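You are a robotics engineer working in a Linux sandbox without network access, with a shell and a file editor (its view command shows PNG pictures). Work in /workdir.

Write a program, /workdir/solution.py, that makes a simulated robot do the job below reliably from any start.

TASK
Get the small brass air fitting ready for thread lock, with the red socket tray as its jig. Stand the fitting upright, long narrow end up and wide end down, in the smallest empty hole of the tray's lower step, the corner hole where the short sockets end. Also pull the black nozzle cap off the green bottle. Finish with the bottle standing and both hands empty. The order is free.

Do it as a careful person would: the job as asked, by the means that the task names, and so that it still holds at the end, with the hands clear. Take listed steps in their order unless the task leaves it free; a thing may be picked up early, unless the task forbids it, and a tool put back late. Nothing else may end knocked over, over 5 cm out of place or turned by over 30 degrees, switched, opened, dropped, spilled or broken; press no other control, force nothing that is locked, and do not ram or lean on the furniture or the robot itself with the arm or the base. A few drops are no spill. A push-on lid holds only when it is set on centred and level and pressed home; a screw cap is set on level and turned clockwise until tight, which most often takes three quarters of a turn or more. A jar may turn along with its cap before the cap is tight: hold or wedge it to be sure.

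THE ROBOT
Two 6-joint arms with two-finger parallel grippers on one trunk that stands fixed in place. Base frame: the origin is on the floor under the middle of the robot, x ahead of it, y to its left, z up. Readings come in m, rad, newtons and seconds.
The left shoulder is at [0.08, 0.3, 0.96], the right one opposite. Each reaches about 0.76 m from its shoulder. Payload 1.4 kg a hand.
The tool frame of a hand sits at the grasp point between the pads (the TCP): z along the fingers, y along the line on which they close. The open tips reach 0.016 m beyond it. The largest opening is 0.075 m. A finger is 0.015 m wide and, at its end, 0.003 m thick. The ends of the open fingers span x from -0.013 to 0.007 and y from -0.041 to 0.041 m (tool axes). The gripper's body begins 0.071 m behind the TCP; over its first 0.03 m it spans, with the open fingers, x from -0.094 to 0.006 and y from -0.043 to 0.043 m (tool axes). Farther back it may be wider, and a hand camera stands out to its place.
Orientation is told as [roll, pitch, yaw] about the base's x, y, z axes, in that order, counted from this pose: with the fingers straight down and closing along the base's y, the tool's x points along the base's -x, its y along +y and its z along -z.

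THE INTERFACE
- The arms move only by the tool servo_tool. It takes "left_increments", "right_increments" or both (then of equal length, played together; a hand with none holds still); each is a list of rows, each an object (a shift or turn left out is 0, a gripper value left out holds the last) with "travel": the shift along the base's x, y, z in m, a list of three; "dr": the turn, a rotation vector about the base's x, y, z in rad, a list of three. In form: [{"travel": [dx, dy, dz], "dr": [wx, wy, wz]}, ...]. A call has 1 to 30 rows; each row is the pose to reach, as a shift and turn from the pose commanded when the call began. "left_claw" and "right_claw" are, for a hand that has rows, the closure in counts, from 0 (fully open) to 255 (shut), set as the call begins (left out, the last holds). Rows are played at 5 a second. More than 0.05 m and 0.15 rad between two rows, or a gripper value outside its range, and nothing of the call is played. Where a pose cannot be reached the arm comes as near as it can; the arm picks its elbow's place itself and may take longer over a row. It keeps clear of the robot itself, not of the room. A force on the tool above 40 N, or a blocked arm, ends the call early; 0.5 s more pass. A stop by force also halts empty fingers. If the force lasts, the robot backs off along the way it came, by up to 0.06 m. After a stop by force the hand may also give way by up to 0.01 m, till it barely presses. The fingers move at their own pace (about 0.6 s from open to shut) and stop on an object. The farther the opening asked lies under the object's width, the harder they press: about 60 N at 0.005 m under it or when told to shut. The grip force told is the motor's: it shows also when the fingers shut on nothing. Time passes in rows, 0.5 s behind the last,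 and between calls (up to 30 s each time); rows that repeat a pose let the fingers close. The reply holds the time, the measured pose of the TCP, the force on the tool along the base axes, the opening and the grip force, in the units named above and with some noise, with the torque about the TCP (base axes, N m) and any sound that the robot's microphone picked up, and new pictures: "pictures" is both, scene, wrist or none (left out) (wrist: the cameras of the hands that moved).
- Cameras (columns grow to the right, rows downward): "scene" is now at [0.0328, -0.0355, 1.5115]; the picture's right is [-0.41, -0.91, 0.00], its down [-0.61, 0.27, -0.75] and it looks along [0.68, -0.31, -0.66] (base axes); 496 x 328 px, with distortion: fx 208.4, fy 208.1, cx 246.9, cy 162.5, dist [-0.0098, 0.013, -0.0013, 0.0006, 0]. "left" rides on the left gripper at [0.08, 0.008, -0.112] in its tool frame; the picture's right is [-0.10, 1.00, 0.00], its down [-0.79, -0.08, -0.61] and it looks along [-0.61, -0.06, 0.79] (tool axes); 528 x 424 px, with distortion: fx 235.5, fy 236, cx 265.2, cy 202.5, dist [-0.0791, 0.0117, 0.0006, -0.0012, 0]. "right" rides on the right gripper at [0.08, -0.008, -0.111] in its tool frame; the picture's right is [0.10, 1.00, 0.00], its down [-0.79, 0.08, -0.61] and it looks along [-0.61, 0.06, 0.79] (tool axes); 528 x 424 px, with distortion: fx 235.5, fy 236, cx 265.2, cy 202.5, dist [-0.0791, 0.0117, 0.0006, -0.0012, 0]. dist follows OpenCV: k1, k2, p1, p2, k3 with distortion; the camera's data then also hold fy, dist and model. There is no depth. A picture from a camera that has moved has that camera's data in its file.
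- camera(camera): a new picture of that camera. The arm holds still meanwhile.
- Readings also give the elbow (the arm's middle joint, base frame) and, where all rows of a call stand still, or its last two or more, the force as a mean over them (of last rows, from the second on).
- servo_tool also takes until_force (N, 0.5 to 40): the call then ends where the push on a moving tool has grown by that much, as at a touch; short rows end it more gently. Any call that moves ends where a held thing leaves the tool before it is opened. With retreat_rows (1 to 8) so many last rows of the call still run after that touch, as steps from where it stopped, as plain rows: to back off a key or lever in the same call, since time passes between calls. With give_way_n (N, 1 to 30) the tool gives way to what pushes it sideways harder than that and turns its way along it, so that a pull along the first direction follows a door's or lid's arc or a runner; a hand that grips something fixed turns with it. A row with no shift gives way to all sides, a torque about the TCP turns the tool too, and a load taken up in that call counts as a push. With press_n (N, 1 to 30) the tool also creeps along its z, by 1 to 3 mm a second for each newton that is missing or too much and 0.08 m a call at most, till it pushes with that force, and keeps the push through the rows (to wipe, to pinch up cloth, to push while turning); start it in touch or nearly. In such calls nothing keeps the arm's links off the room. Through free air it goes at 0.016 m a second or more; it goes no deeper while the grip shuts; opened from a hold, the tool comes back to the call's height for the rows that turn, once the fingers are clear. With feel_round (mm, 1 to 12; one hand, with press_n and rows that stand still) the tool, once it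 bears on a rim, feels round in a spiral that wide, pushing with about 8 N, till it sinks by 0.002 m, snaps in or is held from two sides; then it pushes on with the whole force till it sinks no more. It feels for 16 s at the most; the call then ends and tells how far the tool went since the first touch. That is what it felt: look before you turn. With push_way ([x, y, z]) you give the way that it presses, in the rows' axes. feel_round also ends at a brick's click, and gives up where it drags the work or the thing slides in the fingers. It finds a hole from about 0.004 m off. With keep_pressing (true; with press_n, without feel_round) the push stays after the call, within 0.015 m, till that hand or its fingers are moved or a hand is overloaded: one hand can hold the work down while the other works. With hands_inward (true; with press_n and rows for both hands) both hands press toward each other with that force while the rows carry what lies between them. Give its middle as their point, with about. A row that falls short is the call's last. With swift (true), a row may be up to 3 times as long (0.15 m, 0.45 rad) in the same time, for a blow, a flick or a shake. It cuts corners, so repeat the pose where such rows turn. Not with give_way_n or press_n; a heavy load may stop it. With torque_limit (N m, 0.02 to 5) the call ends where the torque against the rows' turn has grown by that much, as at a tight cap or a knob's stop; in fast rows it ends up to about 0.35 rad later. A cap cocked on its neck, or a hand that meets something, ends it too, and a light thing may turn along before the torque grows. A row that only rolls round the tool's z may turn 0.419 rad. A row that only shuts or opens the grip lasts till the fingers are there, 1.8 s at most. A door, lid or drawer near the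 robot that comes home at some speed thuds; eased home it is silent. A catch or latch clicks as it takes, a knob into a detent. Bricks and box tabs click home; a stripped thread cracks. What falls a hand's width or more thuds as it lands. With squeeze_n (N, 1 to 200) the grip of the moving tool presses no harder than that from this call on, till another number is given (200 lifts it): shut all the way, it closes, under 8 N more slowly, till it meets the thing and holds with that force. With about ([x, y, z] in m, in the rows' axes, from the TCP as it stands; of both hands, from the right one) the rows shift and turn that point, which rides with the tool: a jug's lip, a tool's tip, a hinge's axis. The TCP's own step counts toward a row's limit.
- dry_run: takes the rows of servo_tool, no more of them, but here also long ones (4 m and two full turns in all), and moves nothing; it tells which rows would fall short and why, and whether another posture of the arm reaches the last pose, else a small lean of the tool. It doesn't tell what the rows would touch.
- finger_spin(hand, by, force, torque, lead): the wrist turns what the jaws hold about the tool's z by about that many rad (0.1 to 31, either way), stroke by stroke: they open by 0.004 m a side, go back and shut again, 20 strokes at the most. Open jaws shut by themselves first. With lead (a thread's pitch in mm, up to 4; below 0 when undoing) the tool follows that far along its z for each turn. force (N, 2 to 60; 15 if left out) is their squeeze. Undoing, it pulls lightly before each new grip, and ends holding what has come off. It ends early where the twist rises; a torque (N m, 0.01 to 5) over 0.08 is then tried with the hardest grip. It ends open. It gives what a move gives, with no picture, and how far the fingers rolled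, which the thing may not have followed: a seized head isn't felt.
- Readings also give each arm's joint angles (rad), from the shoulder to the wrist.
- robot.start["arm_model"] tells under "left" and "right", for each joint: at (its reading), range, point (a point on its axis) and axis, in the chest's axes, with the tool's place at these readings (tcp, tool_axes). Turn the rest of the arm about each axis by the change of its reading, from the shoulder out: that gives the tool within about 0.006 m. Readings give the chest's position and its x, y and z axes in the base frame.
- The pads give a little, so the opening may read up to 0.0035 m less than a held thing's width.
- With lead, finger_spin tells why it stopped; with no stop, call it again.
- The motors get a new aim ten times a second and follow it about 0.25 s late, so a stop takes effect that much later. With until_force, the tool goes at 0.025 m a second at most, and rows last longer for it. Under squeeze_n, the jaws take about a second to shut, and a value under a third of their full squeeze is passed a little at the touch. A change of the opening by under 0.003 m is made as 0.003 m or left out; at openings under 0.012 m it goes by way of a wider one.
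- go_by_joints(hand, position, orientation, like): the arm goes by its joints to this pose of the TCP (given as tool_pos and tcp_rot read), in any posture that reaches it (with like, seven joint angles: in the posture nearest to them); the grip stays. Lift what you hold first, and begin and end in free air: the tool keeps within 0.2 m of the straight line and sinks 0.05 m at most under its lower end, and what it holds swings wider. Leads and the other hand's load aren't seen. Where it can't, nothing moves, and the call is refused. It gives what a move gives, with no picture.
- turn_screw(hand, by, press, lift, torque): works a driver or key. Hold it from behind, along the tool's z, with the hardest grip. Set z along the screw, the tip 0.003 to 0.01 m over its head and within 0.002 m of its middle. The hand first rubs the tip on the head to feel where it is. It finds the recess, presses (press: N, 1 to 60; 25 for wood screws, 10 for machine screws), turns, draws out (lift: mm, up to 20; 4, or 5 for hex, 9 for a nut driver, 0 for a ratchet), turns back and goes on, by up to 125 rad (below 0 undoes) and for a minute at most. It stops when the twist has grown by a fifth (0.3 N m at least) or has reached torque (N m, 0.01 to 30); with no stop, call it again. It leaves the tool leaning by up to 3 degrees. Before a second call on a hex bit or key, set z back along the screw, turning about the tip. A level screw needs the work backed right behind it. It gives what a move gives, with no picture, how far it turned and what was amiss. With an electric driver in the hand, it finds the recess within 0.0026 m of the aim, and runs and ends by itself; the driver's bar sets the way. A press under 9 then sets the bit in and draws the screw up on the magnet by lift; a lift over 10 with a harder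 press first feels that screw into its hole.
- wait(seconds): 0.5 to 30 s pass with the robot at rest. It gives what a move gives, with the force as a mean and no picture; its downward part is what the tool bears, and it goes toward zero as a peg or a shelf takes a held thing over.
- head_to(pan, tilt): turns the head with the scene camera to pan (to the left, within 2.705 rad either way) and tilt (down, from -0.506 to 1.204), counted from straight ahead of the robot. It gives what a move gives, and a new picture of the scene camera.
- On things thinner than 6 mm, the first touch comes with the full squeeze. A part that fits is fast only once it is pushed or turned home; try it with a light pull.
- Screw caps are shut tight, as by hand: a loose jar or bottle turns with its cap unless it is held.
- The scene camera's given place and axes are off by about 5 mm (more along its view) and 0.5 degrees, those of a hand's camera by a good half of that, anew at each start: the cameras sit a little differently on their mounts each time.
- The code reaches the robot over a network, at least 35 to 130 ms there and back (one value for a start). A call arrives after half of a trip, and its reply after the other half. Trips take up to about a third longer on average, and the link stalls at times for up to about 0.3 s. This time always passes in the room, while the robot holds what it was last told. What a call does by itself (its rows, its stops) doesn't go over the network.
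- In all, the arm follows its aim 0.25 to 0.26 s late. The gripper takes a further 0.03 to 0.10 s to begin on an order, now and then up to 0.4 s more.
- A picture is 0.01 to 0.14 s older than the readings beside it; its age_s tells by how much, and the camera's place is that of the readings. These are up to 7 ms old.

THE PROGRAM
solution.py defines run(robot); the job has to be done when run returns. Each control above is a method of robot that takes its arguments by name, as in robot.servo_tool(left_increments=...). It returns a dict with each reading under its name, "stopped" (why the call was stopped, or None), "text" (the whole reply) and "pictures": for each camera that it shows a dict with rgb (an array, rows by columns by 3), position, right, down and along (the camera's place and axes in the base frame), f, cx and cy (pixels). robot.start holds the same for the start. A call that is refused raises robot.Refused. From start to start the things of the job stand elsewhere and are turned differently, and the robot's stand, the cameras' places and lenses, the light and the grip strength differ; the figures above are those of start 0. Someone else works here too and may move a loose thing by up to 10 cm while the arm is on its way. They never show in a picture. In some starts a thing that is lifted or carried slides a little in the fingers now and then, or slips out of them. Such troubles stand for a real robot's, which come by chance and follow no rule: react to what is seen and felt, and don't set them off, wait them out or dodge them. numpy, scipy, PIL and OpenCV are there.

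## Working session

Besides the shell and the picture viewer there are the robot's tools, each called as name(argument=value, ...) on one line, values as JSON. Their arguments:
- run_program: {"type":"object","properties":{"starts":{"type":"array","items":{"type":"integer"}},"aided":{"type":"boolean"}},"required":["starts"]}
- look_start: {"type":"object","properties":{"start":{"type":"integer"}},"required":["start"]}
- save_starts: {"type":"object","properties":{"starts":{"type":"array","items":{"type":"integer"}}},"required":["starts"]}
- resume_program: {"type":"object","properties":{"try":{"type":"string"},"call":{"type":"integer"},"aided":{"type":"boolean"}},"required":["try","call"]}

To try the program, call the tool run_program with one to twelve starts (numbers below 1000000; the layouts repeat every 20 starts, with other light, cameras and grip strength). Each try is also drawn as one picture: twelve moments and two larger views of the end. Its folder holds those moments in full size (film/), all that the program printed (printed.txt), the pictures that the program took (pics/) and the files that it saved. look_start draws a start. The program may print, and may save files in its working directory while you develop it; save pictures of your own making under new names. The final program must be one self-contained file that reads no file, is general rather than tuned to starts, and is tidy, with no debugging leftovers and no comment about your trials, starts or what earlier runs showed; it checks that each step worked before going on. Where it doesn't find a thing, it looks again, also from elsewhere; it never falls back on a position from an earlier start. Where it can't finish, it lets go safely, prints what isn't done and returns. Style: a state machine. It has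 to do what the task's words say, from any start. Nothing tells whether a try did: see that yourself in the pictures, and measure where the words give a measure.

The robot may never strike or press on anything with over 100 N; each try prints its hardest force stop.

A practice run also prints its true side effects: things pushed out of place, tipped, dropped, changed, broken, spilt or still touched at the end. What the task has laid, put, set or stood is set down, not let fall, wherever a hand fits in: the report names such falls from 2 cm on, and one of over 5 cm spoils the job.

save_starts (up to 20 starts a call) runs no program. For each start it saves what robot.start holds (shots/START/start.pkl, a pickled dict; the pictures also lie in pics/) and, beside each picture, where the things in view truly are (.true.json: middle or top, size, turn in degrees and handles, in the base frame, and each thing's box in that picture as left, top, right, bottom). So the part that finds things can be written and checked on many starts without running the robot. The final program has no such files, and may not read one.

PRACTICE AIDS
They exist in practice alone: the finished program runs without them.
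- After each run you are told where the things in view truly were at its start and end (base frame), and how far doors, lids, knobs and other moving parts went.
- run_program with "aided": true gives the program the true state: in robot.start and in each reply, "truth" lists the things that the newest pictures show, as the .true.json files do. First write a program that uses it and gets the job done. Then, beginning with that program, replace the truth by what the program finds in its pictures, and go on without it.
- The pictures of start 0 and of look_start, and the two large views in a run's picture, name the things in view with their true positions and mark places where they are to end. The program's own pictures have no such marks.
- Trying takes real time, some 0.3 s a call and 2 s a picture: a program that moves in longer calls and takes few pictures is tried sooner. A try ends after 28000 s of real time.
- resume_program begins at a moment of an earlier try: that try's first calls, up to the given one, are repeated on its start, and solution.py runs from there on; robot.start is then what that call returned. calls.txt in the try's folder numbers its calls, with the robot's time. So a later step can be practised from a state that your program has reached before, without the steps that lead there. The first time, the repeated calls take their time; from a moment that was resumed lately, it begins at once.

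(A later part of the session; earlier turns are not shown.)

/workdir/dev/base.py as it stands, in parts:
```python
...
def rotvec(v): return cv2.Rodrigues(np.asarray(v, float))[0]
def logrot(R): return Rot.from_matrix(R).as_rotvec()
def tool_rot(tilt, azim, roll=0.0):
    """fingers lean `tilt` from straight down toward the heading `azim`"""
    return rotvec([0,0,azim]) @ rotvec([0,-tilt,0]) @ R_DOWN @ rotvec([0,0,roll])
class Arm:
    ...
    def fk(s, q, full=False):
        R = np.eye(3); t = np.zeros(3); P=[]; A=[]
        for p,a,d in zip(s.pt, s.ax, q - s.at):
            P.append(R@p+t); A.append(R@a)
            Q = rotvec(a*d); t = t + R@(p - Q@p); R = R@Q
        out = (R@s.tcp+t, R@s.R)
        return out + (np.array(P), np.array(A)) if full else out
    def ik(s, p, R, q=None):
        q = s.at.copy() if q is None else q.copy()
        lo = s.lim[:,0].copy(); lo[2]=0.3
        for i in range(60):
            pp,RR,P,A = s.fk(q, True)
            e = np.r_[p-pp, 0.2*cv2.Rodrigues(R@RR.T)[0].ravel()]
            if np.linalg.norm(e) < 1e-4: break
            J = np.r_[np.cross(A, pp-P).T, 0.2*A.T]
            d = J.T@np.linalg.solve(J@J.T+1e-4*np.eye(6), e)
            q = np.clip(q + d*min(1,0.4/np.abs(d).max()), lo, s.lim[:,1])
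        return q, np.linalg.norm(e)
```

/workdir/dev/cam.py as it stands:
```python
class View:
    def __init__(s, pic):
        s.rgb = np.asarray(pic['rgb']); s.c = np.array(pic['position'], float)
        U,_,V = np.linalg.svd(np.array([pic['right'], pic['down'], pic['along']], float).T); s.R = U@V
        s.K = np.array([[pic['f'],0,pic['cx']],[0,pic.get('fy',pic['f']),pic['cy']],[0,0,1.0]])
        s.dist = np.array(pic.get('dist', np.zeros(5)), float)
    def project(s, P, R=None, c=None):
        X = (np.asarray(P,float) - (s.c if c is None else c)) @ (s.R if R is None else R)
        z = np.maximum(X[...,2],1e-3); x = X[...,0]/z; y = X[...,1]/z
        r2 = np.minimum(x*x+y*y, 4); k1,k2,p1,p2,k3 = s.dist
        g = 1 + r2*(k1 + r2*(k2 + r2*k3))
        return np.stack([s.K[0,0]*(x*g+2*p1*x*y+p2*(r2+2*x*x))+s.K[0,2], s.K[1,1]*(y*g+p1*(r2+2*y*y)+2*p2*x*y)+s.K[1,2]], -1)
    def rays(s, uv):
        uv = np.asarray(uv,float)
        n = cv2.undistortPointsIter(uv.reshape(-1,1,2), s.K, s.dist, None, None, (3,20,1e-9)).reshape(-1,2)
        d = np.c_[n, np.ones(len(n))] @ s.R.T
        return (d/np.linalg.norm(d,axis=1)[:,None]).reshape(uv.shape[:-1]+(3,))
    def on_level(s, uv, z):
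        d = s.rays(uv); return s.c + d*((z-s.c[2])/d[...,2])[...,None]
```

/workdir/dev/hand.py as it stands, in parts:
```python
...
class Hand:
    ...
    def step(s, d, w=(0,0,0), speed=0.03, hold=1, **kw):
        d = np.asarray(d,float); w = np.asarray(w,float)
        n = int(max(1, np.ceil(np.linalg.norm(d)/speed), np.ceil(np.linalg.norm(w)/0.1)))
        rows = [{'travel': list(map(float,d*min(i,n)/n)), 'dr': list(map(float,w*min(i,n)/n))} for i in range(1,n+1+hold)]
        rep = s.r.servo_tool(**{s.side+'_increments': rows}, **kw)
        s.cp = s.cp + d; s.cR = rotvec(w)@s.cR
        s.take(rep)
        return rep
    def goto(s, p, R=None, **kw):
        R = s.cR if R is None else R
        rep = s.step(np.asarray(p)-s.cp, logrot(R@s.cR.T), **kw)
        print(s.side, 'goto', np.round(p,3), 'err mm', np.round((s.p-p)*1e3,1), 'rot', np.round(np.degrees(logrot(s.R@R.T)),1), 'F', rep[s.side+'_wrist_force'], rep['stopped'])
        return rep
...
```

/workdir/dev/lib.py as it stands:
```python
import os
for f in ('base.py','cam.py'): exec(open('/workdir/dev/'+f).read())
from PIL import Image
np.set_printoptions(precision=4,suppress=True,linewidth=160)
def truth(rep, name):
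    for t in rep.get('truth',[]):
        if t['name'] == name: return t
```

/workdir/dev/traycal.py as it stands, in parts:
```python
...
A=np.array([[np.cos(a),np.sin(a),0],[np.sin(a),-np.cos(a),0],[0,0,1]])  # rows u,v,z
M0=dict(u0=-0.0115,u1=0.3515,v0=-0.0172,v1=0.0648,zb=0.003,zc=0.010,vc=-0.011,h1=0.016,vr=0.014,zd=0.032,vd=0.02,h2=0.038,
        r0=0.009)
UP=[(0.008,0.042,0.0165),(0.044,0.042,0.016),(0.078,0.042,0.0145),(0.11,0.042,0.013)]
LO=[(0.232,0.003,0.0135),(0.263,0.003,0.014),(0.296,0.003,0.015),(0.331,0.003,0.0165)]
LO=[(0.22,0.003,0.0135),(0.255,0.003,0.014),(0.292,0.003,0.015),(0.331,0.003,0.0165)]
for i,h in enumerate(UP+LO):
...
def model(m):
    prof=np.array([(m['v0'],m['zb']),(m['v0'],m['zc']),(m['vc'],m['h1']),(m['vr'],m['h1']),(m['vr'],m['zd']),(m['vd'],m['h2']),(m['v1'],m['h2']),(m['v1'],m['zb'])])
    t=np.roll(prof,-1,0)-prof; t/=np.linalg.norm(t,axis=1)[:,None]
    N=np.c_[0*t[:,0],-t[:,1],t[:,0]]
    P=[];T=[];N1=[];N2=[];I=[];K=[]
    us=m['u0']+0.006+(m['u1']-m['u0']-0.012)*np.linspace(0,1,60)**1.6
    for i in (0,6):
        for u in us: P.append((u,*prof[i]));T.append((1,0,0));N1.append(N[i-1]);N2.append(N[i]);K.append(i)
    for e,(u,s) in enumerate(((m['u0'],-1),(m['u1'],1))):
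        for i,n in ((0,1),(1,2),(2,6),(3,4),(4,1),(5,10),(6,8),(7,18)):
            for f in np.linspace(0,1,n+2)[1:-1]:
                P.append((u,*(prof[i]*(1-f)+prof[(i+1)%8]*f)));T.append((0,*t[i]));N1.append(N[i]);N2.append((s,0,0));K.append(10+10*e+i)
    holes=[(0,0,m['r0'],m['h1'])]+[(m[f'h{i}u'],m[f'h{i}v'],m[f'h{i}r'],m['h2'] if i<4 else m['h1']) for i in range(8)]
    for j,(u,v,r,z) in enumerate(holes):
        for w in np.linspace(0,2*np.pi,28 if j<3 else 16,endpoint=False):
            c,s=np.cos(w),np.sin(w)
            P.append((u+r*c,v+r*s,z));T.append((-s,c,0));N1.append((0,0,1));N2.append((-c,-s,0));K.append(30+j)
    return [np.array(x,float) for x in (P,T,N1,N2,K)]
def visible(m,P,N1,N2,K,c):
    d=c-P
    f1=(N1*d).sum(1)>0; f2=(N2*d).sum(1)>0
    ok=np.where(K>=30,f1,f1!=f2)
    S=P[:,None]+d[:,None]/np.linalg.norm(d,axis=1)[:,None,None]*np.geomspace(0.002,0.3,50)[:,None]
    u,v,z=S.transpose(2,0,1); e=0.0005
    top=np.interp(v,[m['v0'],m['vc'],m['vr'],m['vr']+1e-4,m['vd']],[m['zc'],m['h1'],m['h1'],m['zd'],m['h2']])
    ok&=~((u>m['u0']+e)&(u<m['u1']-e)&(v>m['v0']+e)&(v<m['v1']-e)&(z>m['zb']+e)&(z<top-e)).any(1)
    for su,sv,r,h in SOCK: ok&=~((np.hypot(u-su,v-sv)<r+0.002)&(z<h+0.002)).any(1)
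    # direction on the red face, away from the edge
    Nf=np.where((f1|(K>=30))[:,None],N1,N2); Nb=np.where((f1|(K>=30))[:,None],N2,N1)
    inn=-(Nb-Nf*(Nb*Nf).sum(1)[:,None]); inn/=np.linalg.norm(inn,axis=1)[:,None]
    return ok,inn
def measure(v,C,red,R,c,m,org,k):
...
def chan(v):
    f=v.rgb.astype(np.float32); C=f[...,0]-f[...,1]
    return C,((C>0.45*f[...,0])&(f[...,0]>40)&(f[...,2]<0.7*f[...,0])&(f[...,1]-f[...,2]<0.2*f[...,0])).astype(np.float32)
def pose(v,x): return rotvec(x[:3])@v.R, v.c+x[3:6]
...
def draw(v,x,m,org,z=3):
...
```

View /workdir/pics/m.png

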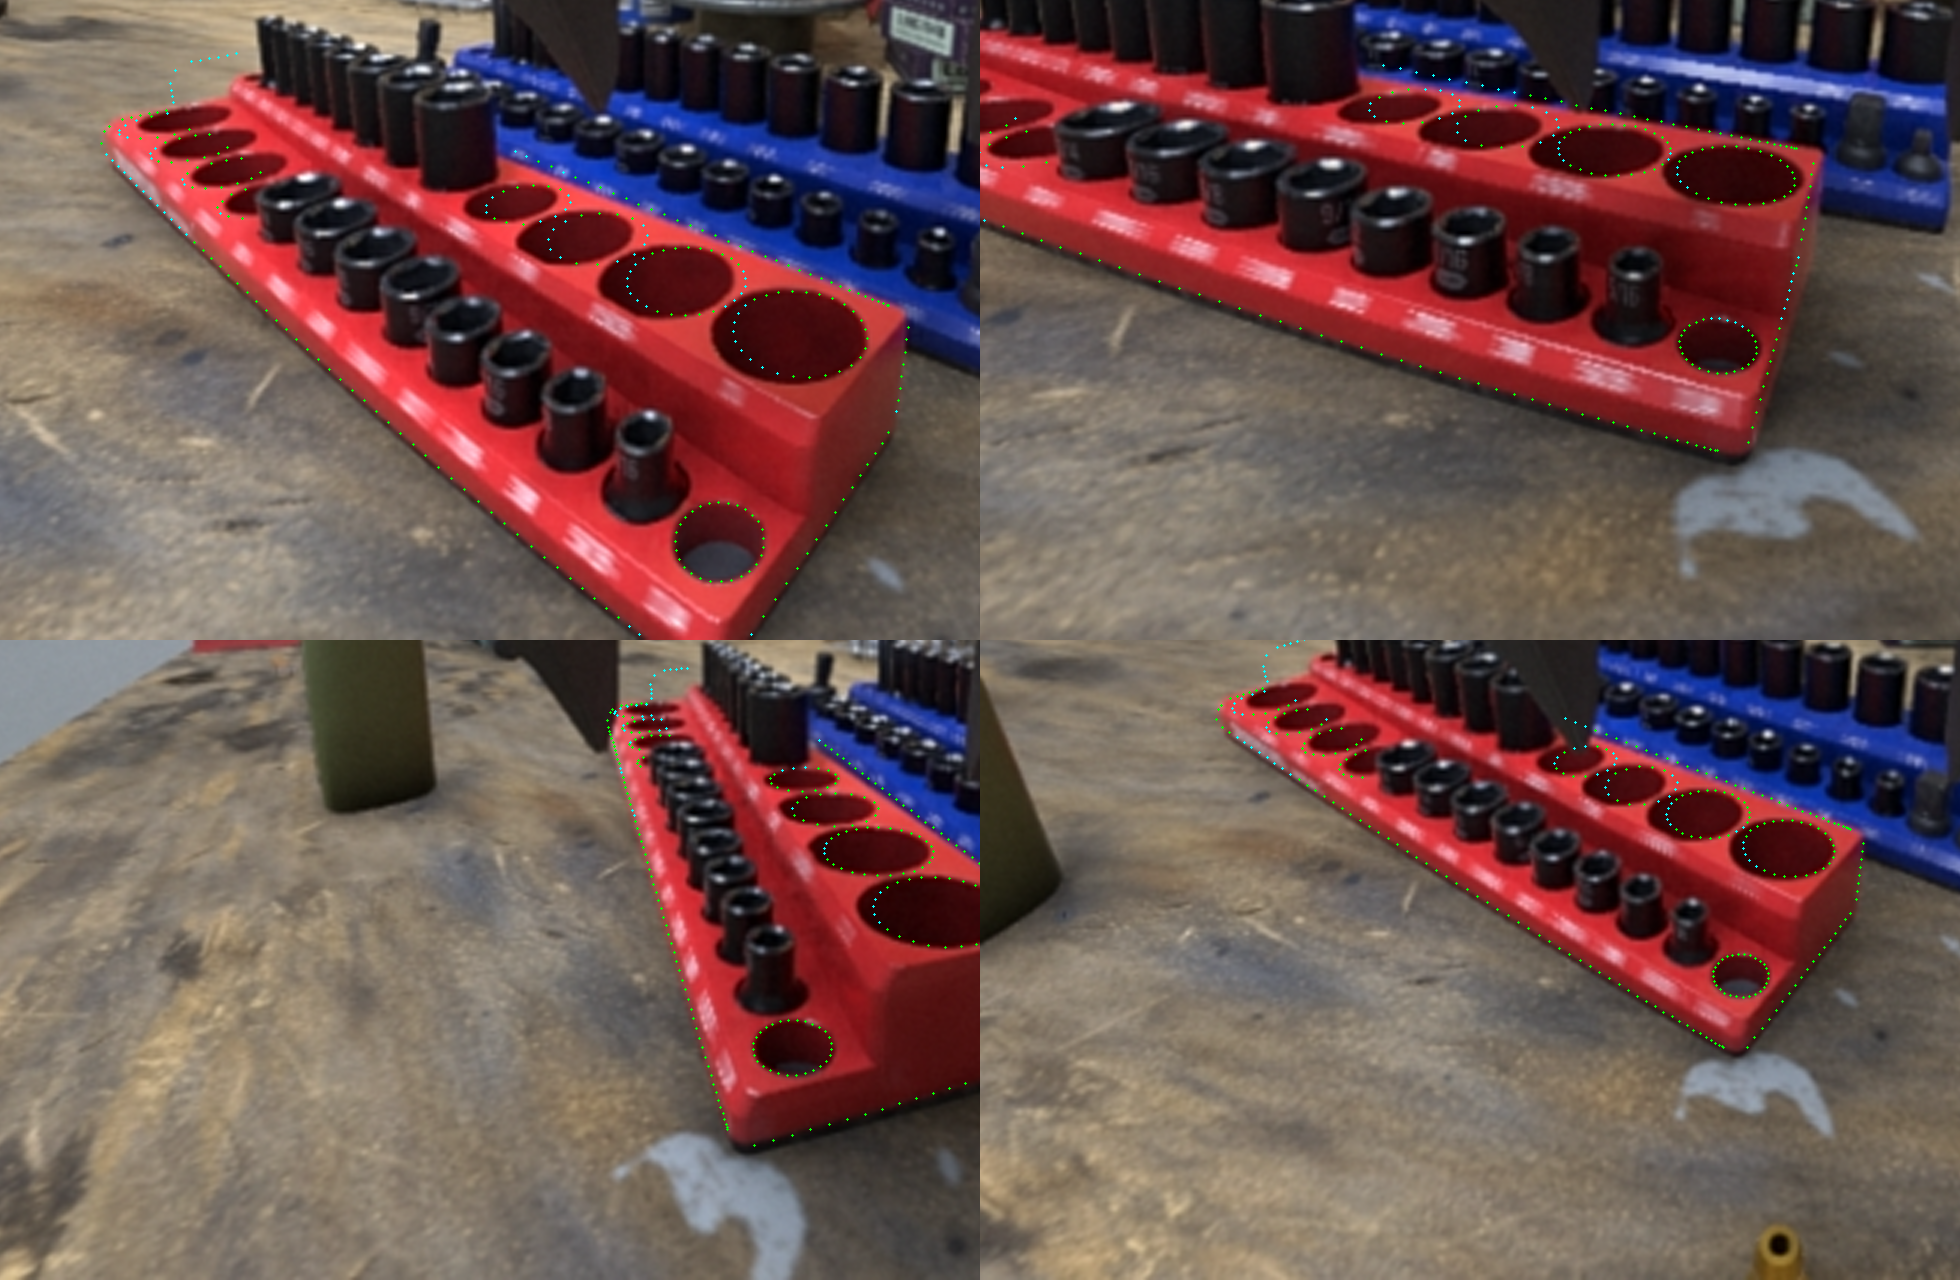

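```bash
cd /workdir/dev; python3 - <<'EOF'
s=open('traycal.py').read()
s=s.replace("r0=0.009)","r0=0.009,vr1=0.03,h21=0.038,v11=0.0648)")
s=s.replace("UP=[(0.008,0.042,0.0165),(0.044,0.042,0.016),(0.078,0.042,0.0145),(0.11,0.042,0.013)]","UP=[(0.0105,0.042,0.018),(0.05,0.043,0.0165),(0.086,0.044,0.015),(0.119,0.045,0.014)]")
s=s.replace("""    for i in (0,6):
        for u in us: P.append((u,*prof[i]));""","""    far=prof.copy(); far[3:6,0]+=m['vr1']-m['vr']; far[4:7,1]+=m['h21']-m['h2']; far[6:,0]=m['v11']
    for i in (0,6):
        for u in us: P.append((u,*(prof[i]+(far[i]-prof[i])*(u-m['u0'])/(m['u1']-m['u0']))));""")
s=s.replace("P.append((u,*(prof[i]*(1-f)+prof[(i+1)%8]*f)))","pf=(prof,far)[e];P.append((u,*(pf[i]*(1-f)+pf[(i+1)%8]*f)))")
s=s.replace("m['h2'] if i<4 else m['h1'])","m['h2']+(m['h21']-m['h2'])*(m[f'h{i}u']-m['u0'])/0.363 if i<4 else m['h1'])")
s=s.replace("top=np.interp(v,[m['v0'],m['vc'],m['vr'],m['vr']+1e-4,m['vd']],[m['zc'],m['h1'],m['h1'],m['zd'],m['h2']])",
 "f=(u-m['u0'])/0.363; w=v-m['vr']-(m['vr1']-m['vr'])*f\n    top=np.where(w<e,np.interp(v,[m['v0'],m['vc']],[m['zc'],m['h1']]),np.interp(w,[0,m['vd']-m['vr']],[m['zd'],m['h2']])+f*(m['h21']-m['h2']))")
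open('traycal.py','w').write(s)
EOF
cat > traycal2.py <<'EOF'
from traycal import *
from scipy.sparse import lil_matrix
D,X,_=pickle.load(open('tc.pkl','rb')); m=dict(M0)
keys=list(m); CH=[chan(v) for v,o in D]
def ortho(v,R,c,org,n,res):
    g=np.stack(np.meshgrid(np.arange(n[0]),np.arange(n[1])),-1)*res+org
    P=np.dstack([g,np.full(g.shape[:2],0.9)])
    uv=v.project(P,R,c).astype(np.float32)
    X=(P-c)@R
    im=cv2.remap(cv2.cvtColor(v.rgb,cv2.COLOR_RGB2GRAY).astype(np.float32),uv[...,0],uv[...,1],cv2.INTER_CUBIC)
    d=P-c; dist=np.linalg.norm(d,axis=2)
    ok=(X[...,2]>0.02)&(uv[...,0]>3)&(uv[...,0]<524)&(uv[...,1]>3)&(uv[...,1]<165)&(dist**2/235/(c[2]-0.9)<0.003)
    return im,ok,uv
def texture(X):
    out=[]
    O=[ortho(v,*pose(v,x),org[:2]+[-0.18,-0.18],(400,560),0.0006) for (v,org),x in zip(D,X)]
    for (im,ok,uv),(v,org) in zip(O,D):
        g=np.stack(np.meshgrid(np.arange(400),np.arange(560)),-1)*0.0006+[-0.18,-0.18]
        t=g@A[:2,:2].T
        ok&=~((t[...,0]>-0.02)&(t[...,1]>-0.025))&(t[...,1]<0.06)
    bp=[cv2.GaussianBlur(o[0],(0,0),1.5)-cv2.GaussianBlur(o[0],(0,0),8) for o in O]
    for i in range(len(D)):
      for j in range(i+1,len(D)):
        if (D[i][1]!=D[j][1]).any(): continue
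        both=cv2.erode((O[i][1]&O[j][1]).astype(np.uint8),np.ones((31,31)))
        for y in range(30,530,36):
          for x in range(30,370,36):
            if not both[y,x]: continue
            r=cv2.matchTemplate(bp[j][y-29:y+30,x-29:x+30],bp[i][y-15:y+16,x-15:x+16],cv2.TM_CCOEFF_NORMED)
            b,a_=np.unravel_index(r.argmax(),r.shape)
            if r.max()<0.85 or min(a_,b)<1 or max(a_,b)>27: continue
            w=r[b-1:b+2,a_-1:a_+2]; g=np.array([w[1,2]-w[1,0],w[2,1]-w[0,1]])/2
            hxy=(w[2,2]+w[0,0]-w[0,2]-w[2,0])/4
            H=np.array([[w[1,2]+w[1,0]-2*w[1,1],hxy],[hxy,w[2,1]+w[0,1]-2*w[1,1]]])
            if np.linalg.eigvalsh(H).max()>-0.015: continue
            q=np.array([x+a_-14,y+b-14])-np.linalg.solve(H,g)
            out.append((i,j,O[i][2][y,x],[ndi.map_coordinates(O[j][2][...,k],[[q[1]],[q[0]]],order=1)[0] for k in (0,1)]))
    return out
for it,k in enumerate((5,4,3,3,2,2,2)):
    ME=[measure(v,*ch,*pose(v,x),m,org,k) for (v,org),ch,x in zip(D,CH,X)]
    TX=texture(X) if it>=2 else []
    if TX:
        ti=np.array([t[0] for t in TX]);tj=np.array([t[1] for t in TX])
        ri=np.array([D[t[0]][0].rays(t[2]) for t in TX]); rj=np.array([D[t[1]][0].rays(t[3]) for t in TX])
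    def f(z):
        mm=dict(zip(keys,z[:len(keys)])); P=model(mm)[0]@A; xs=z[len(keys)+1:].reshape(-1,6); bias=z[len(keys)]*1e3
        r=[((v.project(P[i]+org,*pose(v,x))-q)*n).sum(1)+bias for (v,org),x,(i,q,n) in zip(D,xs,ME)]
        r+=[(xs[:,:3]/0.3).ravel(),(xs[:,3:]/0.04).ravel(),(z[:len(keys)]-np.array([M0[k] for k in keys]))/0.03]
        r+=[[(mm['u1']-mm['u0']-0.363)/0.0005]*40]
        if TX:
            Q=np.array([rotvec(x[:3]) for x in xs]); c=np.array([v.c for v,o in D])+xs[:,3:]
            di=np.einsum('nij,nj->ni',Q[ti],ri); dj=np.einsum('nij,nj->ni',Q[tj],rj)
            p=c[ti]+di*((0.9-c[ti,2])/di[:,2])[:,None]; e=p-c[tj]; e/=np.linalg.norm(e,axis=1)[:,None]
            r+=[(235*np.cross(e,dj)).ravel()*0.7]
        return np.concatenate(r)
    z=np.r_[[m[k] for k in keys],0,np.ravel(X)]
    for _ in range(4):
        r=f(z); J=np.array([(f(z+1e-6*e)-r)/1e-6 for e in np.eye(len(z))]).T
        w=1/(1+(r/(k/4))**2); z=z-np.linalg.solve(J.T@(J*w[:,None]),J.T@(w*r))
    m=dict(zip(keys,z)); X=list(z[len(keys)+1:].reshape(-1,6))
    print(k,len(TX),np.median(np.abs(r[:3000])),np.median(np.abs(r[-3*len(TX):])),'bias',z[len(keys)]*1e3)
print({k:round(float(x)*1e3,2) for k,x in m.items()})
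for x,(v,o) in zip(X,D): print(np.degrees(x[:3]).round(2),(x[3:]*1e3).round(1),'| cam frame',np.degrees(x[:3]@v.R).round(2),(x[3:]@v.R*1e3).round(1))
pickle.dump((D,X,m),open('tc2.pkl','wb'))
ims=[draw(D[i][0],X[i],m,D[i][1])[:640,600:1580][::-1,::-1] for i in (10,14,15,18)]
Image.fromarray(np.vstack([np.hstack(ims[:2]),np.hstack(ims[2:])])).save('../pics/m.png')
EOF
time python3 traycal2.py
```

```text
5 0 0.2941841732010615 0.27733625463011613 bias 0.9722402226115752
4 0 0.25928736777909656 0.24008272818013687 bias 0.9705024215860216
3 3340 0.23100082824533708 0.054405819674681305 bias 0.8802699427366643
3 3397 0.23391994552315098 0.04783036299164187 bias 0.8619578668300434
2 3441 0.19240567115332435 0.04258003223010229 bias 0.7836298317348459
2 3470 0.1927503217051812 0.04103664948253945 bias 0.7724142829777113
2 3492 0.19384659414347982 0.040439686400244465 bias 0.763317304069423
{'u0': -11.14, 'u1': 351.86, 'v0': -16.76, 'v1': 62.38, 'zb': 4.24, 'zc': 7.32, 'vc': -15.88, 'h1': 15.37, 'vr': 16.22, 'zd': 32.77, 'vd': 17.12, 'h2': 38.28, 'r0': 9.68, 'vr1': 38.86, 'h21': 29.59, 'v11': 66.14, 'h0u': 9.34, 'h0v': 39.03, 'h0r': 19.11, 'h1u': 48.78, 'h1v': 39.65, 'h1r': 18.52, 'h2u': 86.64, 'h2v': 40.83, 'h2r': 17.33, 'h3u': 121.25, 'h3v': 43.38, 'h3r': 14.98, 'h4u': 229.19, 'h4v': 9.16, 'h4r': 15.9, 'h5u': 266.73, 'h5v': 12.13, 'h5r': 18.74, 'h6u': 308.0, 'h6v': 13.6, 'h6r': 20.25, 'h7u': 351.46, 'h7v': 17.28, 'h7r': 20.77}
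[0.26 5.49 0.31] [ 3.3 -6.8  2.6] | cam frame [5.18 1.09 1.5 ] [-7.5  2.5  0.6]
[0.26 5.55 0.32] [ 3.8 -6.3  2.2] | cam frame [5.24 1.1  1.52] [-7.2  2.4  1.3]
[0.15 5.59 0.45] [ 3.3 -6.5 -2.3] | cam frame [5.31 1.07 1.48] [-7.  -2.5  1.9]
[0.02 5.55 0.74] [ 3.4 -5.9 -5.9] | cam frame [5.29 1.14 1.43] [-6.  -6.4  1.7]
[-0.    5.49  0.73] [ 3.8 -5.6 -5.2] | cam frame [5.25 1.1  1.41] [-5.9 -5.9  1.9]
[0.35 5.88 0.81] [ 2.6 -4.1 -5.7] | cam frame [3.9  0.92 4.39] [-4.2 -6.  -1.3]
[-0.33  5.13  0.73] [ 4.1 -7.5 -4.9] | cam frame [ 4.78  1.19 -1.64] [-5.7 -5.7  5.7]
[0.06 5.5  0.77] [ 2.6 -5.1 -4. ] | cam frame [5.24 1.21 1.39] [-5.3 -4.3  1.5]
[-0.02  5.62  0.45] [ 3.1 -6.7 -1.2] | cam frame [5.35 1.02 1.46] [-7.2 -1.5  1.3]
[0.27 5.59 0.38] [ 4.1 -8.   1.4] | cam frame [5.22 1.2  1.67] [-8.9  1.4  1.2]
[0.08 5.73 0.4 ] [ 3.5 -7.3 -2.7] | cam frame [5.4  1.03 1.65] [-7.8 -3.1  1.7]
[-0.02  5.72  0.42] [ 3.5 -6.5 -2.9] | cam frame [5.43 1.02 1.55] [-7.  -3.2  1.8]
[0.08 5.7  0.35] [ 3.1 -6.9  0.1] | cam frame [5.38 1.15 1.55] [-7.5 -0.1  0.9]
[-0.72  5.2   0.45] [ 4.1 -9.3 -2. ] | cam frame [ 4.49  0.38 -2.73] [-6.9 -1.5  7.6]
[-0.37  5.55  0.7 ] [ 3.6 -6.3 -2.4] | cam frame [ 5.46  1.02 -0.81] [-5.9 -2.3  4.3]
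[0.64 6.05 0.6 ] [ 2.  -3.4 -4.9] | cam frame [2.71 1.47 5.27] [-3.1 -5.3 -1.1]
[0.32 5.89 0.39] [ 3.1 -6.6 -3.6] | cam frame [4.46 1.21 3.69] [-6.9 -4.2 -0.9]
[-0.07  5.66  0.42] [ 3.7 -7.2 -2.9] | cam frame [5.39 1.02 1.49] [-7.7 -3.2  1.9]
[-0.44  5.33  0.53] [ 4.2 -7.9 -2. ] | cam frame [ 5.26  0.81 -0.78] [-7.6 -2.   4.9]
[-0.18  5.58  0.71] [ 3.1 -5.1 -4.4] | cam frame [5.33 1.2  1.36] [-5.4 -4.7  1.8]
[ 0.16  1.5  -2.33] [-6.1  4.4  7. ] | cam frame [ 1.41 -2.18  1.01] [ 6.2  6.8 -4.6]
[ 0.19  1.44 -2.39] [-3.5  5.5  3.1] | cam frame [ 1.35 -2.21  1.04] [ 6.3  3.3 -1.4]
[ 0.13  1.38 -2.37] [-4.1  5.4  1.9] | cam frame [ 1.32 -2.2   0.98] [ 6.5  2.  -1.9]
[ 0.08  1.37 -2.25] [-5.5  6.2  2.4] | cam frame [ 1.32 -2.09  0.91] [ 7.8  2.4 -2.9]
real	0m28.574s
user	0m31.530s
sys	0m0.412s
```

View /workdir/pics/m.png

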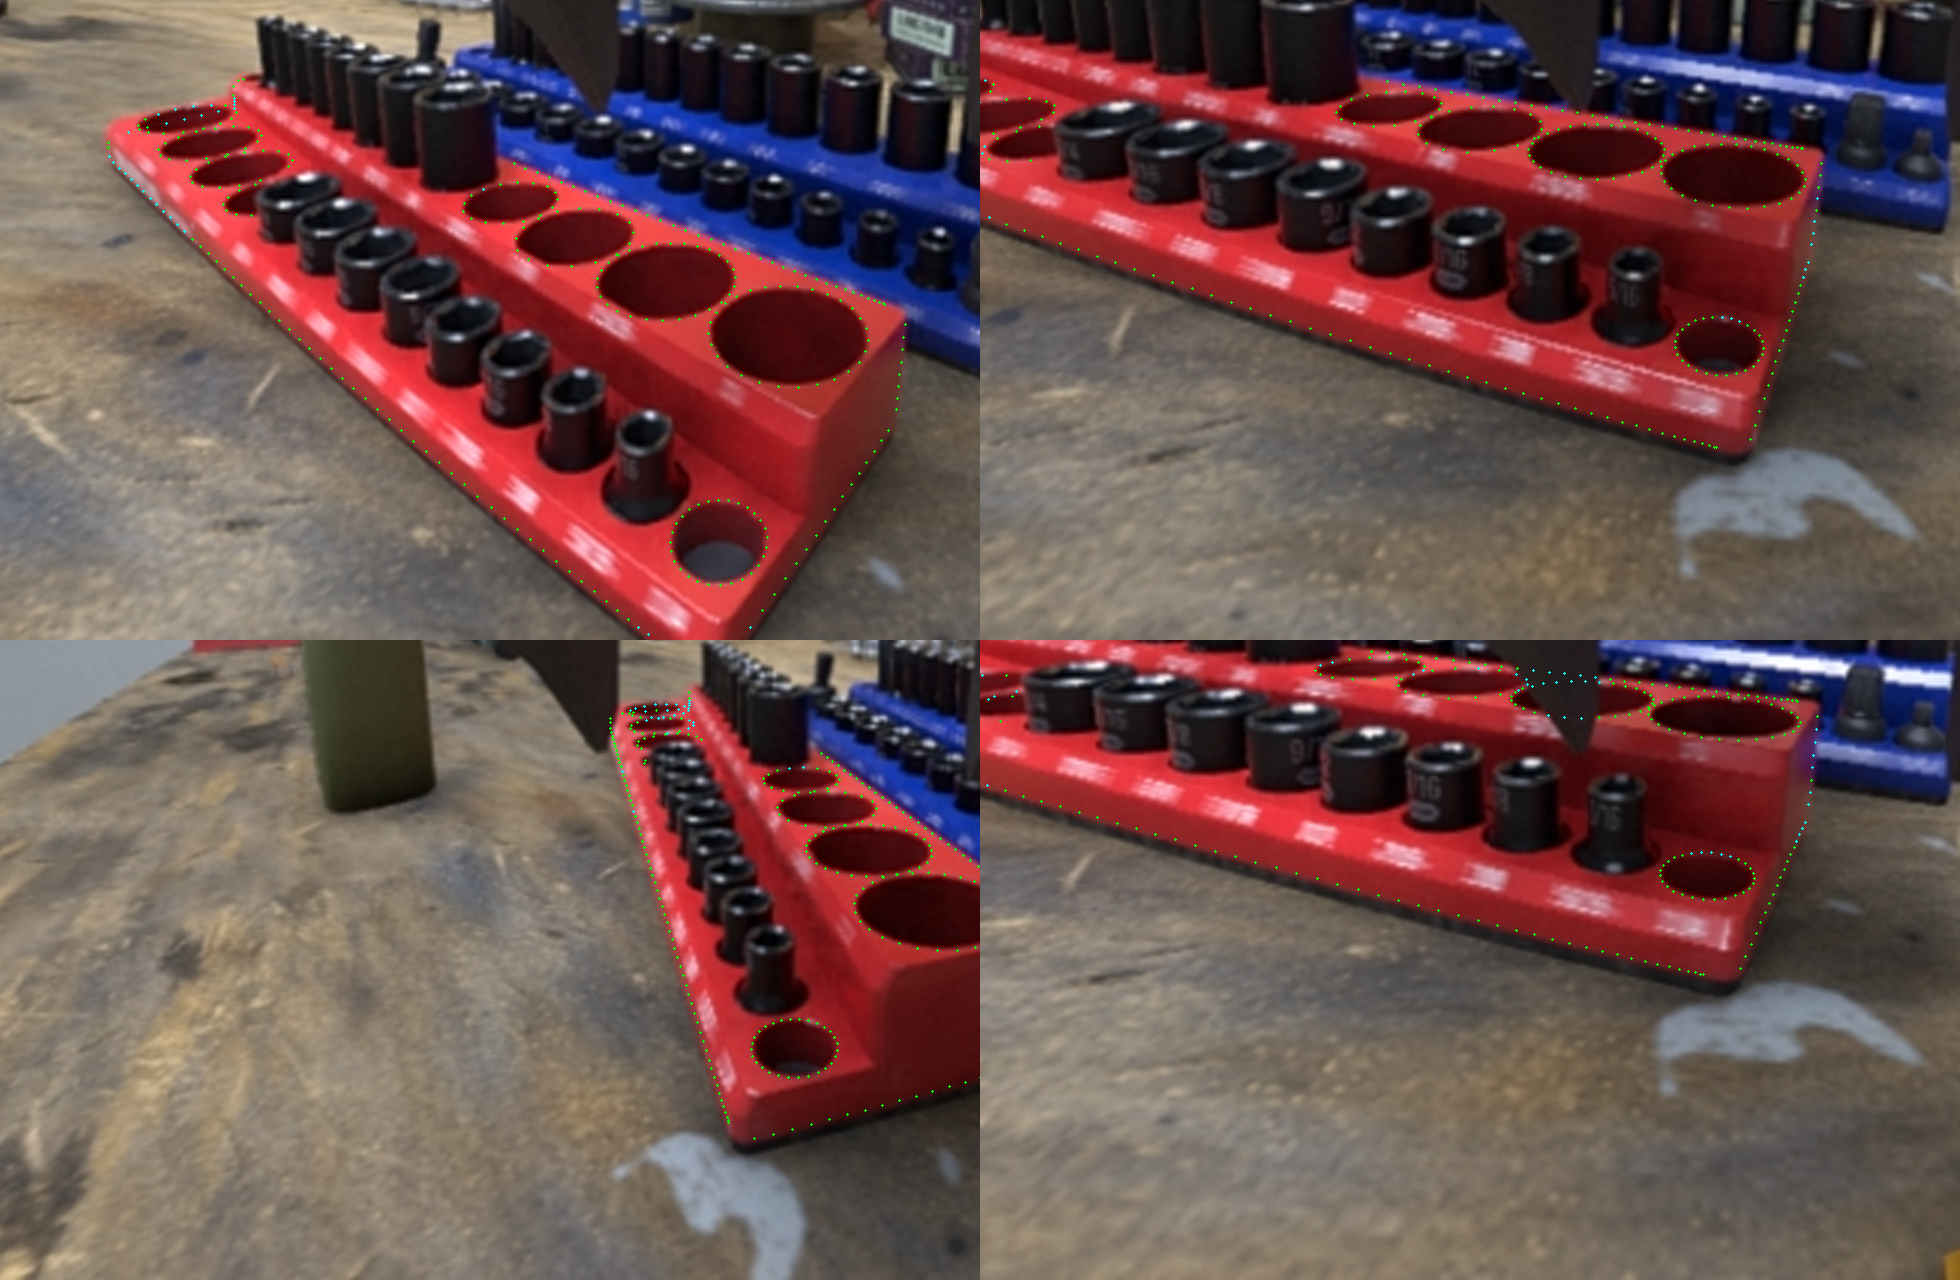

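```bash
cd /workdir/dev; python3 - <<'EOF'
s=open('traycal.py').read()
s=s.replace("vr1=0.03,h21=0.038,v11=0.0648)","vr1=0.036,h21=0.032,v11=0.0648,v01=-0.0172,h11=0.016,zb1=0.003)")
s=s.replace("far[6:,0]=m['v11']","far[6:,0]=m['v11']; far[:3,0]+=m['v01']-m['v0']; far[1:4,1]+=m['h11']-m['h1']; far[[0,7],1]=m['zb1']")
s=s.replace("if i<4 else m['h1'])","if i<4 else m['h1']+(m['h11']-m['h1'])*m[f'h{i}u']/0.3515)")
s=s.replace("LO=[(0.22,0.003,0.0135),(0.255,0.003,0.014),(0.292,0.003,0.015),(0.331,0.003,0.0165)]","LO=[(0.22,0.006,0.0145),(0.254,0.007,0.0165),(0.291,0.008,0.018),(0.330,0.009,0.0185)]")
s=s.replace("h1=0.016,vr=0.014,zd=0.032,vd=0.02","h1=0.015,vr=0.0135,zd=0.033,vd=0.017").replace("h11=0.016","h11=0.02")
open('traycal.py','w').write(s)
s=open('traycal2.py').read()
s=s.replace("D,X,_=pickle.load(open('tc.pkl','rb'))","D,X,_=pickle.load(open('tc2.pkl','rb'))")
s=s.replace("bias=z[len(keys)]*1e3","bias=z[len(keys)]*1e3*0+0.3")
s=s.replace("r+=[[(mm['u1']-mm['u0']-0.363)/0.0005]*40]","r+=[[(mm['u1']-mm['u0']-0.363)/0.002]*10,[z[len(keys)]],[(mm['h0u']+mm['h1u']+mm['h2u']+mm['h3u']-0.265)/0.01]]")
s=s.replace("open('tc2.pkl','wb')","open('tc3.pkl','wb')").replace("for x,(v,o) in zip(X,D): print","for x,(v,o) in list(zip(X,D))[::6]: print")
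open('traycal2.py','w').write(s)
EOF
python3 traycal2.py | tail -7
cat > jfit.py <<'EOF'
from lib import *
D,X,m=pickle.load(open('tc3.pkl','rb'))
L=pickle.load(open('../runs/003_start10/log.pkl','rb'))
arm=Arm(L[0],'right')
reps=[r for r in L[2:] if 'right' in r.get('pictures',{})]
V=[d[0] for d in D[:20]];X=X[:20]
Q=np.array([np.array(r['right_joint angles'])[arm.k] for r in reps])
for r,q in list(zip(reps,Q))[::5]: print('fk-read',(arm.fk(q)[0]-r['right_tool_pos'])*1e3)
F=np.array([r['right_wrist_force'] for r in reps])
def res(z,comp):
    out=[]
    for v,x,q in zip(V,X,Q):
        p,R,P,Ax=arm.fk(q,True)
        dq=z[:6].copy()
        rad=np.array([np.cos(q[0]),np.sin(q[0]),0])
        if comp: dq[1:4]+=z[16:19]*((P[5]-P[1:4])@rad)
        w=dq@Ax; t=dq@np.cross(Ax,v.c-P)
        p2,R2=arm.fk(q+dq); G=R2@R.T
        c=p2+G@(v.c-p)+v.R@z[6:9]; Rc=G@v.R@rotvec(z[9:12])
        h=np.array([0.587,-0.176,0.9]); Y=rotvec([0,0,z[12]])
        ct=h+Y@(v.c+x[3:]-h)*(1+z[13])+[z[14],z[15],0]; Rt=Y@rotvec(x[:3])@v.R
        out.append(np.r_[(c-ct)*1e3,np.degrees(logrot(Rc@Rt.T))*5])
    return np.array(out)
for comp in (0,1):
  r=least_squares(lambda z:np.r_[res(z,comp).ravel(),z[:6]/0.3,z[6:9]/0.006,z[9:12]/0.01,z[12]/0.01,z[13]/0.05,z[14:16]/0.001,z[16:]/0.3],np.zeros(19))
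  z=r.x;print('dq',np.degrees(z[:6]),'mount',z[6:9]*1e3,np.degrees(z[9:12]),'yaw,scale',z[12:16],z[16:])
  e=res(z,comp);e[:,3:]/=5
  print(e.std(0))
print(np.c_[e,F].round(2))
EOF
python3 jfit.py
```

```text
2 3419 0.18650831692712666 0.03181156372492522 bias 0.0
2 3414 0.18549921650452247 0.0318339016490229 bias 0.0
{'u0': -11.53, 'u1': 351.54, 'v0': -17.06, 'v1': 62.27, 'zb': 4.11, 'zc': 10.14, 'vc': -12.77, 'h1': 15.19, 'vr': 15.41, 'zd': 32.68, 'vd': 17.89, 'h2': 38.3, 'r0': 9.14, 'vr1': 40.05, 'h21': 31.59, 'v11': 68.22, 'v01': -14.83, 'h11': 22.19, 'zb1': 4.82, 'h0u': 8.69, 'h0v': 38.03, 'h0r': 18.32, 'h1u': 47.55, 'h1v': 38.92, 'h1r': 17.62, 'h2u': 84.84, 'h2v': 40.33, 'h2r': 16.38, 'h3u': 119.33, 'h3v': 42.87, 'h3r': 14.1, 'h4u': 218.43, 'h4v': 6.67, 'h4r': 14.45, 'h5u': 253.72, 'h5v': 9.21, 'h5r': 16.87, 'h6u': 291.78, 'h6v': 10.06, 'h6r': 17.64, 'h7u': 333.27, 'h7v': 13.91, 'h7r': 17.9}
[0.56 5.17 0.12] [ 5.3 -5.5 -1.1] | cam frame [4.8  0.94 1.76] [-6.6 -0.3  3.8]
[-0.14  4.96  0.51] [ 5.2 -6.9 -6. ] | cam frame [ 4.69  0.95 -1.43] [-4.7 -6.7  6.6]
[0.31 5.45 0.06] [ 3.5 -6.3 -2.2] | cam frame [5.08 0.89 1.77] [-6.9 -2.1  2.1]
[-0.2   5.09  0.28] [ 5.1 -7.6 -3.3] | cam frame [ 5.05  0.57 -0.5 ] [-7.2 -3.1  5.8]
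fk-read [-0.0972 -0.0885  0.1148]
fk-read [ 0.2064 -0.3014  0.2417]
fk-read [-0.0147 -0.1176 -0.0693]
fk-read [-0.0531 -0.2473  0.0961]
dq [-1.0321  1.9625 -1.7843  4.89   -1.2422  0.3242] mount [0.2005 0.1605 6.0658] [0.0371 0.1424 0.2207] yaw,scale [-0.0109 -0.0061 -0.0056 -0.0011] [0. 0. 0.]
[0.4439 0.9838 1.6619 0.0868 0.078  0.0923]
dq [-1.0283  4.0185 -6.7851  5.7697 -1.242   0.2566] mount [0.1044 1.0991 6.2344] [-0.0493  0.177   0.2514] yaw,scale [-0.0094 -0.0095 -0.0039 -0.0007] [-0.0576  0.2387 -0.1928]
[0.4933 0.9527 1.0787 0.0749 0.2123 0.0917]
[[ 0.08  1.09  1.56 -0.1   0.47 -0.07 -4.1  -1.9  -1.3 ]
 [-0.1   0.32 -0.6  -0.06  0.27 -0.05 -4.   -1.3  -2.6 ]
 [-0.01  0.09  0.57 -0.02  0.12  0.03  4.7   1.5   0.8 ]
 [ 0.22 -0.7   1.63  0.04  0.01 -0.01  4.2   1.5   1.1 ]
 [ 0.11 -0.99  0.35  0.02  0.09  0.05 -5.   -1.3  -1.1 ]
 [-0.63 -0.26  0.28 -0.04 -0.08 -0.02 -5.    0.2  -1.4 ]
 [-0.38 -1.62  0.28  0.08  0.12 -0.05 -4.8  -2.2  -1.1 ]
 [ 0.34 -1.15  1.9  -0.03  0.21 -0.18  2.2   1.   -0.1 ]
 [ 0.27  1.07  2.07 -0.11  0.29  0.01 -0.2  -0.6  -2.6 ]
 [-0.27  1.51 -0.66 -0.08 -0.17  0.04 -8.6  -1.8  -5.2 ]
 [ 0.23  0.81 -0.51  0.   -0.28  0.14 -7.3  -1.9  -3.6 ]
 [ 0.06  0.2  -0.96  0.01 -0.24  0.08 -0.2  -0.8   0.8 ]
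 [-0.07  0.47 -1.35  0.04 -0.35  0.01 -1.1  -0.2   0.7 ]
 [-1.48 -0.58 -1.04  0.23 -0.17  0.   -6.5  -3.8  -2.8 ]
 [ 0.16 -1.76 -0.56  0.04 -0.21 -0.15  6.6   2.8   1.7 ]
 [-1.2  -0.16  0.09 -0.03 -0.24 -0.04 -6.7  -0.2  -2.8 ]
 [-0.71  1.42 -0.71  0.02 -0.12  0.2   6.   -0.1   0.7 ]
 [-0.21  0.65 -0.84  0.06 -0.06  0.14  6.1   1.4   1.  ]
 [-0.6  -0.05 -1.79  0.11  0.   -0.02 -5.4  -2.4  -1.2 ]
 [ 0.33 -1.08  0.16  0.03 -0.05 -0.11  5.1   2.1   0.3 ]]
```

```bash
cd /workdir/dev; cat > ex3.py <<'EOF'
def run(robot):
    R = Hand(robot,'right')
    d = np.radians
    R.goto(np.r_[R.cp[:2],1.03])
    R.goto([0.62,-0.18,1.02],tool_rot(d(45),0.2),hold=2)
    q0,_ = R.arm.ik(R.cp,R.cR,R.q)
    out=[]
    seq = list(np.arange(1,9)*0.005)+list(0.04-np.arange(1,21)*0.003)+list(-0.02+np.arange(1,21)*0.002)+[0.02]*3+[-0.02,0.02,-0.02,0.0,0.0]
    for s in seq:
        q = q0+s*np.array([1,1,-1,1,1,1])
        p,Q = R.arm.fk(q)
        R.step(p-R.cp, logrot(Q@R.cR.T), hold=1)
        qr,_=R.arm.ik(R.p,R.R,R.q)
        out.append(np.r_[s,q,qr,R.q,R.rep['right_wrist_force'],R.rep['t']])
    np.save('fr.npy',np.array(out))
EOF
sed -i 's/< 1e-4: break/< 1e-6: break/' base.py
cat base.py hand.py ex3.py > ../solution.py
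```

```text
(no output)
```

run_program(starts=[10,2])

```text
start 10: the program ran to its end; ended at 62 s after 58 calls; force stops 0; side effects: none; picture: runs/004_start10/film.png
truly, at the start (base frame, m): brass air fitting middle [0.509, -0.212, 0.913], turned 173.0 degrees; red tray front row 1/4 hole top [0.587, -0.176, 0.904], turned -105.0 degrees; thread lock bottle middle [0.519, 0.108, 0.975], turned -169.0 degrees; nozzle cap middle [0.519, 0.108, 1.039], turned -169.0 degrees; tester hex middle [0.453, -0.788, 0.95], turned to 0.0 degrees (shut 0.0, open 60.0); red peak pointer middle [0.498, -0.767, 0.946], turned to 0.0 degrees (shut 0.0, open 62.0); grease brush middle [0.441, 0.672, 0.903], turned -82.0 degrees
truly, at the end (base frame, m): brass air fitting middle [0.509, -0.212, 0.913], turned 173.0 degrees; red tray front row 1/4 hole top [0.587, -0.176, 0.904], turned -105.0 degrees; thread lock bottle middle [0.519, 0.108, 0.975], turned -169.0 degrees; short socket middle [0.593, -0.156, 0.917], turned -111.0 degrees; short socket middle [0.599, -0.136, 0.917], turned -131.0 degrees; short socket middle [0.604, -0.116, 0.917], turned -107.0 degrees; large drive adapter middle [0.693, -0.224, 0.922], turned -62.0 degrees; short socket middle [0.701, -0.205, 0.917], turned -152.0 degrees; short socket middle [0.706, -0.185, 0.917], turned 16.0 degrees; small drive adapter middle [0.687, -0.245, 0.917], turned -64.0 degrees; short socket middle [0.61, -0.095, 0.917], turned -139.0 degrees; short socket middle [0.712, -0.163, 0.917], turned 66.0 degrees; short socket middle [0.717, -0.143, 0.917], turned -142.0 degrees; short socket middle [0.618, -0.074, 0.918], turned -35.0 degrees; deep socket middle [0.741, -0.22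, 0.935], turned 110.0 degrees; deep socket middle [0.749, -0.191, 0.935], turned 73.0 degrees
truly, parts that move: tester hex turns from 0 (shut) to 60 (open) degrees: 0 at the start, 0 to 0 on the way, 0 at the end; red peak pointer turns from 0 (shut) to 62 (open) degrees: 0 at the start, 0 to 0 on the way, 0 at the end
right goto [ 0.243 -0.468  1.03 ] err mm [0.4 0.3 0.7] rot [0.1 0.1 0.1] F [1.0, -1.1, 2.3] None
right goto [ 0.62 -0.18  1.02] err mm [ 0.2 -2.8  1.4] rot [-0.1 -0.5  0.2] F [-8.5, -1.2, -4.4] None

start 2: the program ran to its end; ended at 60 s after 58 calls; force stops 0; side effects: none; picture: runs/004_start2/film.png
truly, at the start (base frame, m): brass air fitting middle [0.506, -0.372, 0.913], turned 156.0 degrees; red tray front row 1/4 hole top [0.637, -0.176, 0.904], turned -105.0 degrees; thread lock bottle middle [0.516, 0.02, 0.975], turned 1.0 degrees; tester hex middle [0.503, -0.788, 0.95], turned to 0.0 degrees (shut 0.0, open 60.0); red peak pointer middle [0.548, -0.767, 0.946], turned to 0.0 degrees (shut 0.0, open 62.0); nozzle cap middle [0.516, 0.02, 1.039], turned 1.0 degrees
truly, at the end (base frame, m): brass air fitting middle [0.506, -0.372, 0.913], turned 156.0 degrees; red tray front row 1/4 hole top [0.637, -0.176, 0.904], turned -105.0 degrees; thread lock bottle middle [0.516, 0.02, 0.975], turned 1.0 degrees; short socket middle [0.643, -0.156, 0.917], turned -111.0 degrees; short socket middle [0.649, -0.136, 0.917], turned -131.0 degrees; short socket middle [0.654, -0.116, 0.917], turned -107.0 degrees; short socket middle [0.66, -0.095, 0.917], turned -139.0 degrees; short socket middle [0.668, -0.074, 0.918], turned -35.0 degrees; large drive adapter middle [0.743, -0.224, 0.922], turned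 -62.0 degrees; short socket middle [0.751, -0.205, 0.917], turned -152.0 degrees; small drive adapter middle [0.737, -0.245, 0.917], turned -64.0 degrees; short socket middle [0.675, -0.05, 0.918], turned -109.0 degrees; short socket middle [0.756, -0.185, 0.917], turned 16.0 degrees; short socket middle [0.762, -0.163, 0.917], turned 66.0 degrees; short socket middle [0.767, -0.143, 0.917], turned -142.0 degrees; deep socket middle [0.719, -0.042, 0.935], turned -85.0 degrees
truly, parts that move: tester hex turns from 0 (shut) to 60 (open) degrees: 0 at the start, 0 to 0 on the way, 0 at the end; red peak pointer turns from 0 (shut) to 62 (open) degrees: 0 at the start, 0 to 0 on the way, 0 at the end
right goto [ 0.27  -0.584  1.03 ] err mm [ -0.7   2.5 -17.7] rot [ 0.1 -0.  -0.1] F [-2.7, 3.6, -2.2] None
right goto [ 0.62 -0.18  1.02] err mm [ -4.7  -1.7 -14.9] rot [-0.   0.4  0.3] F [-6.4, -2.4, -2.3] None
```

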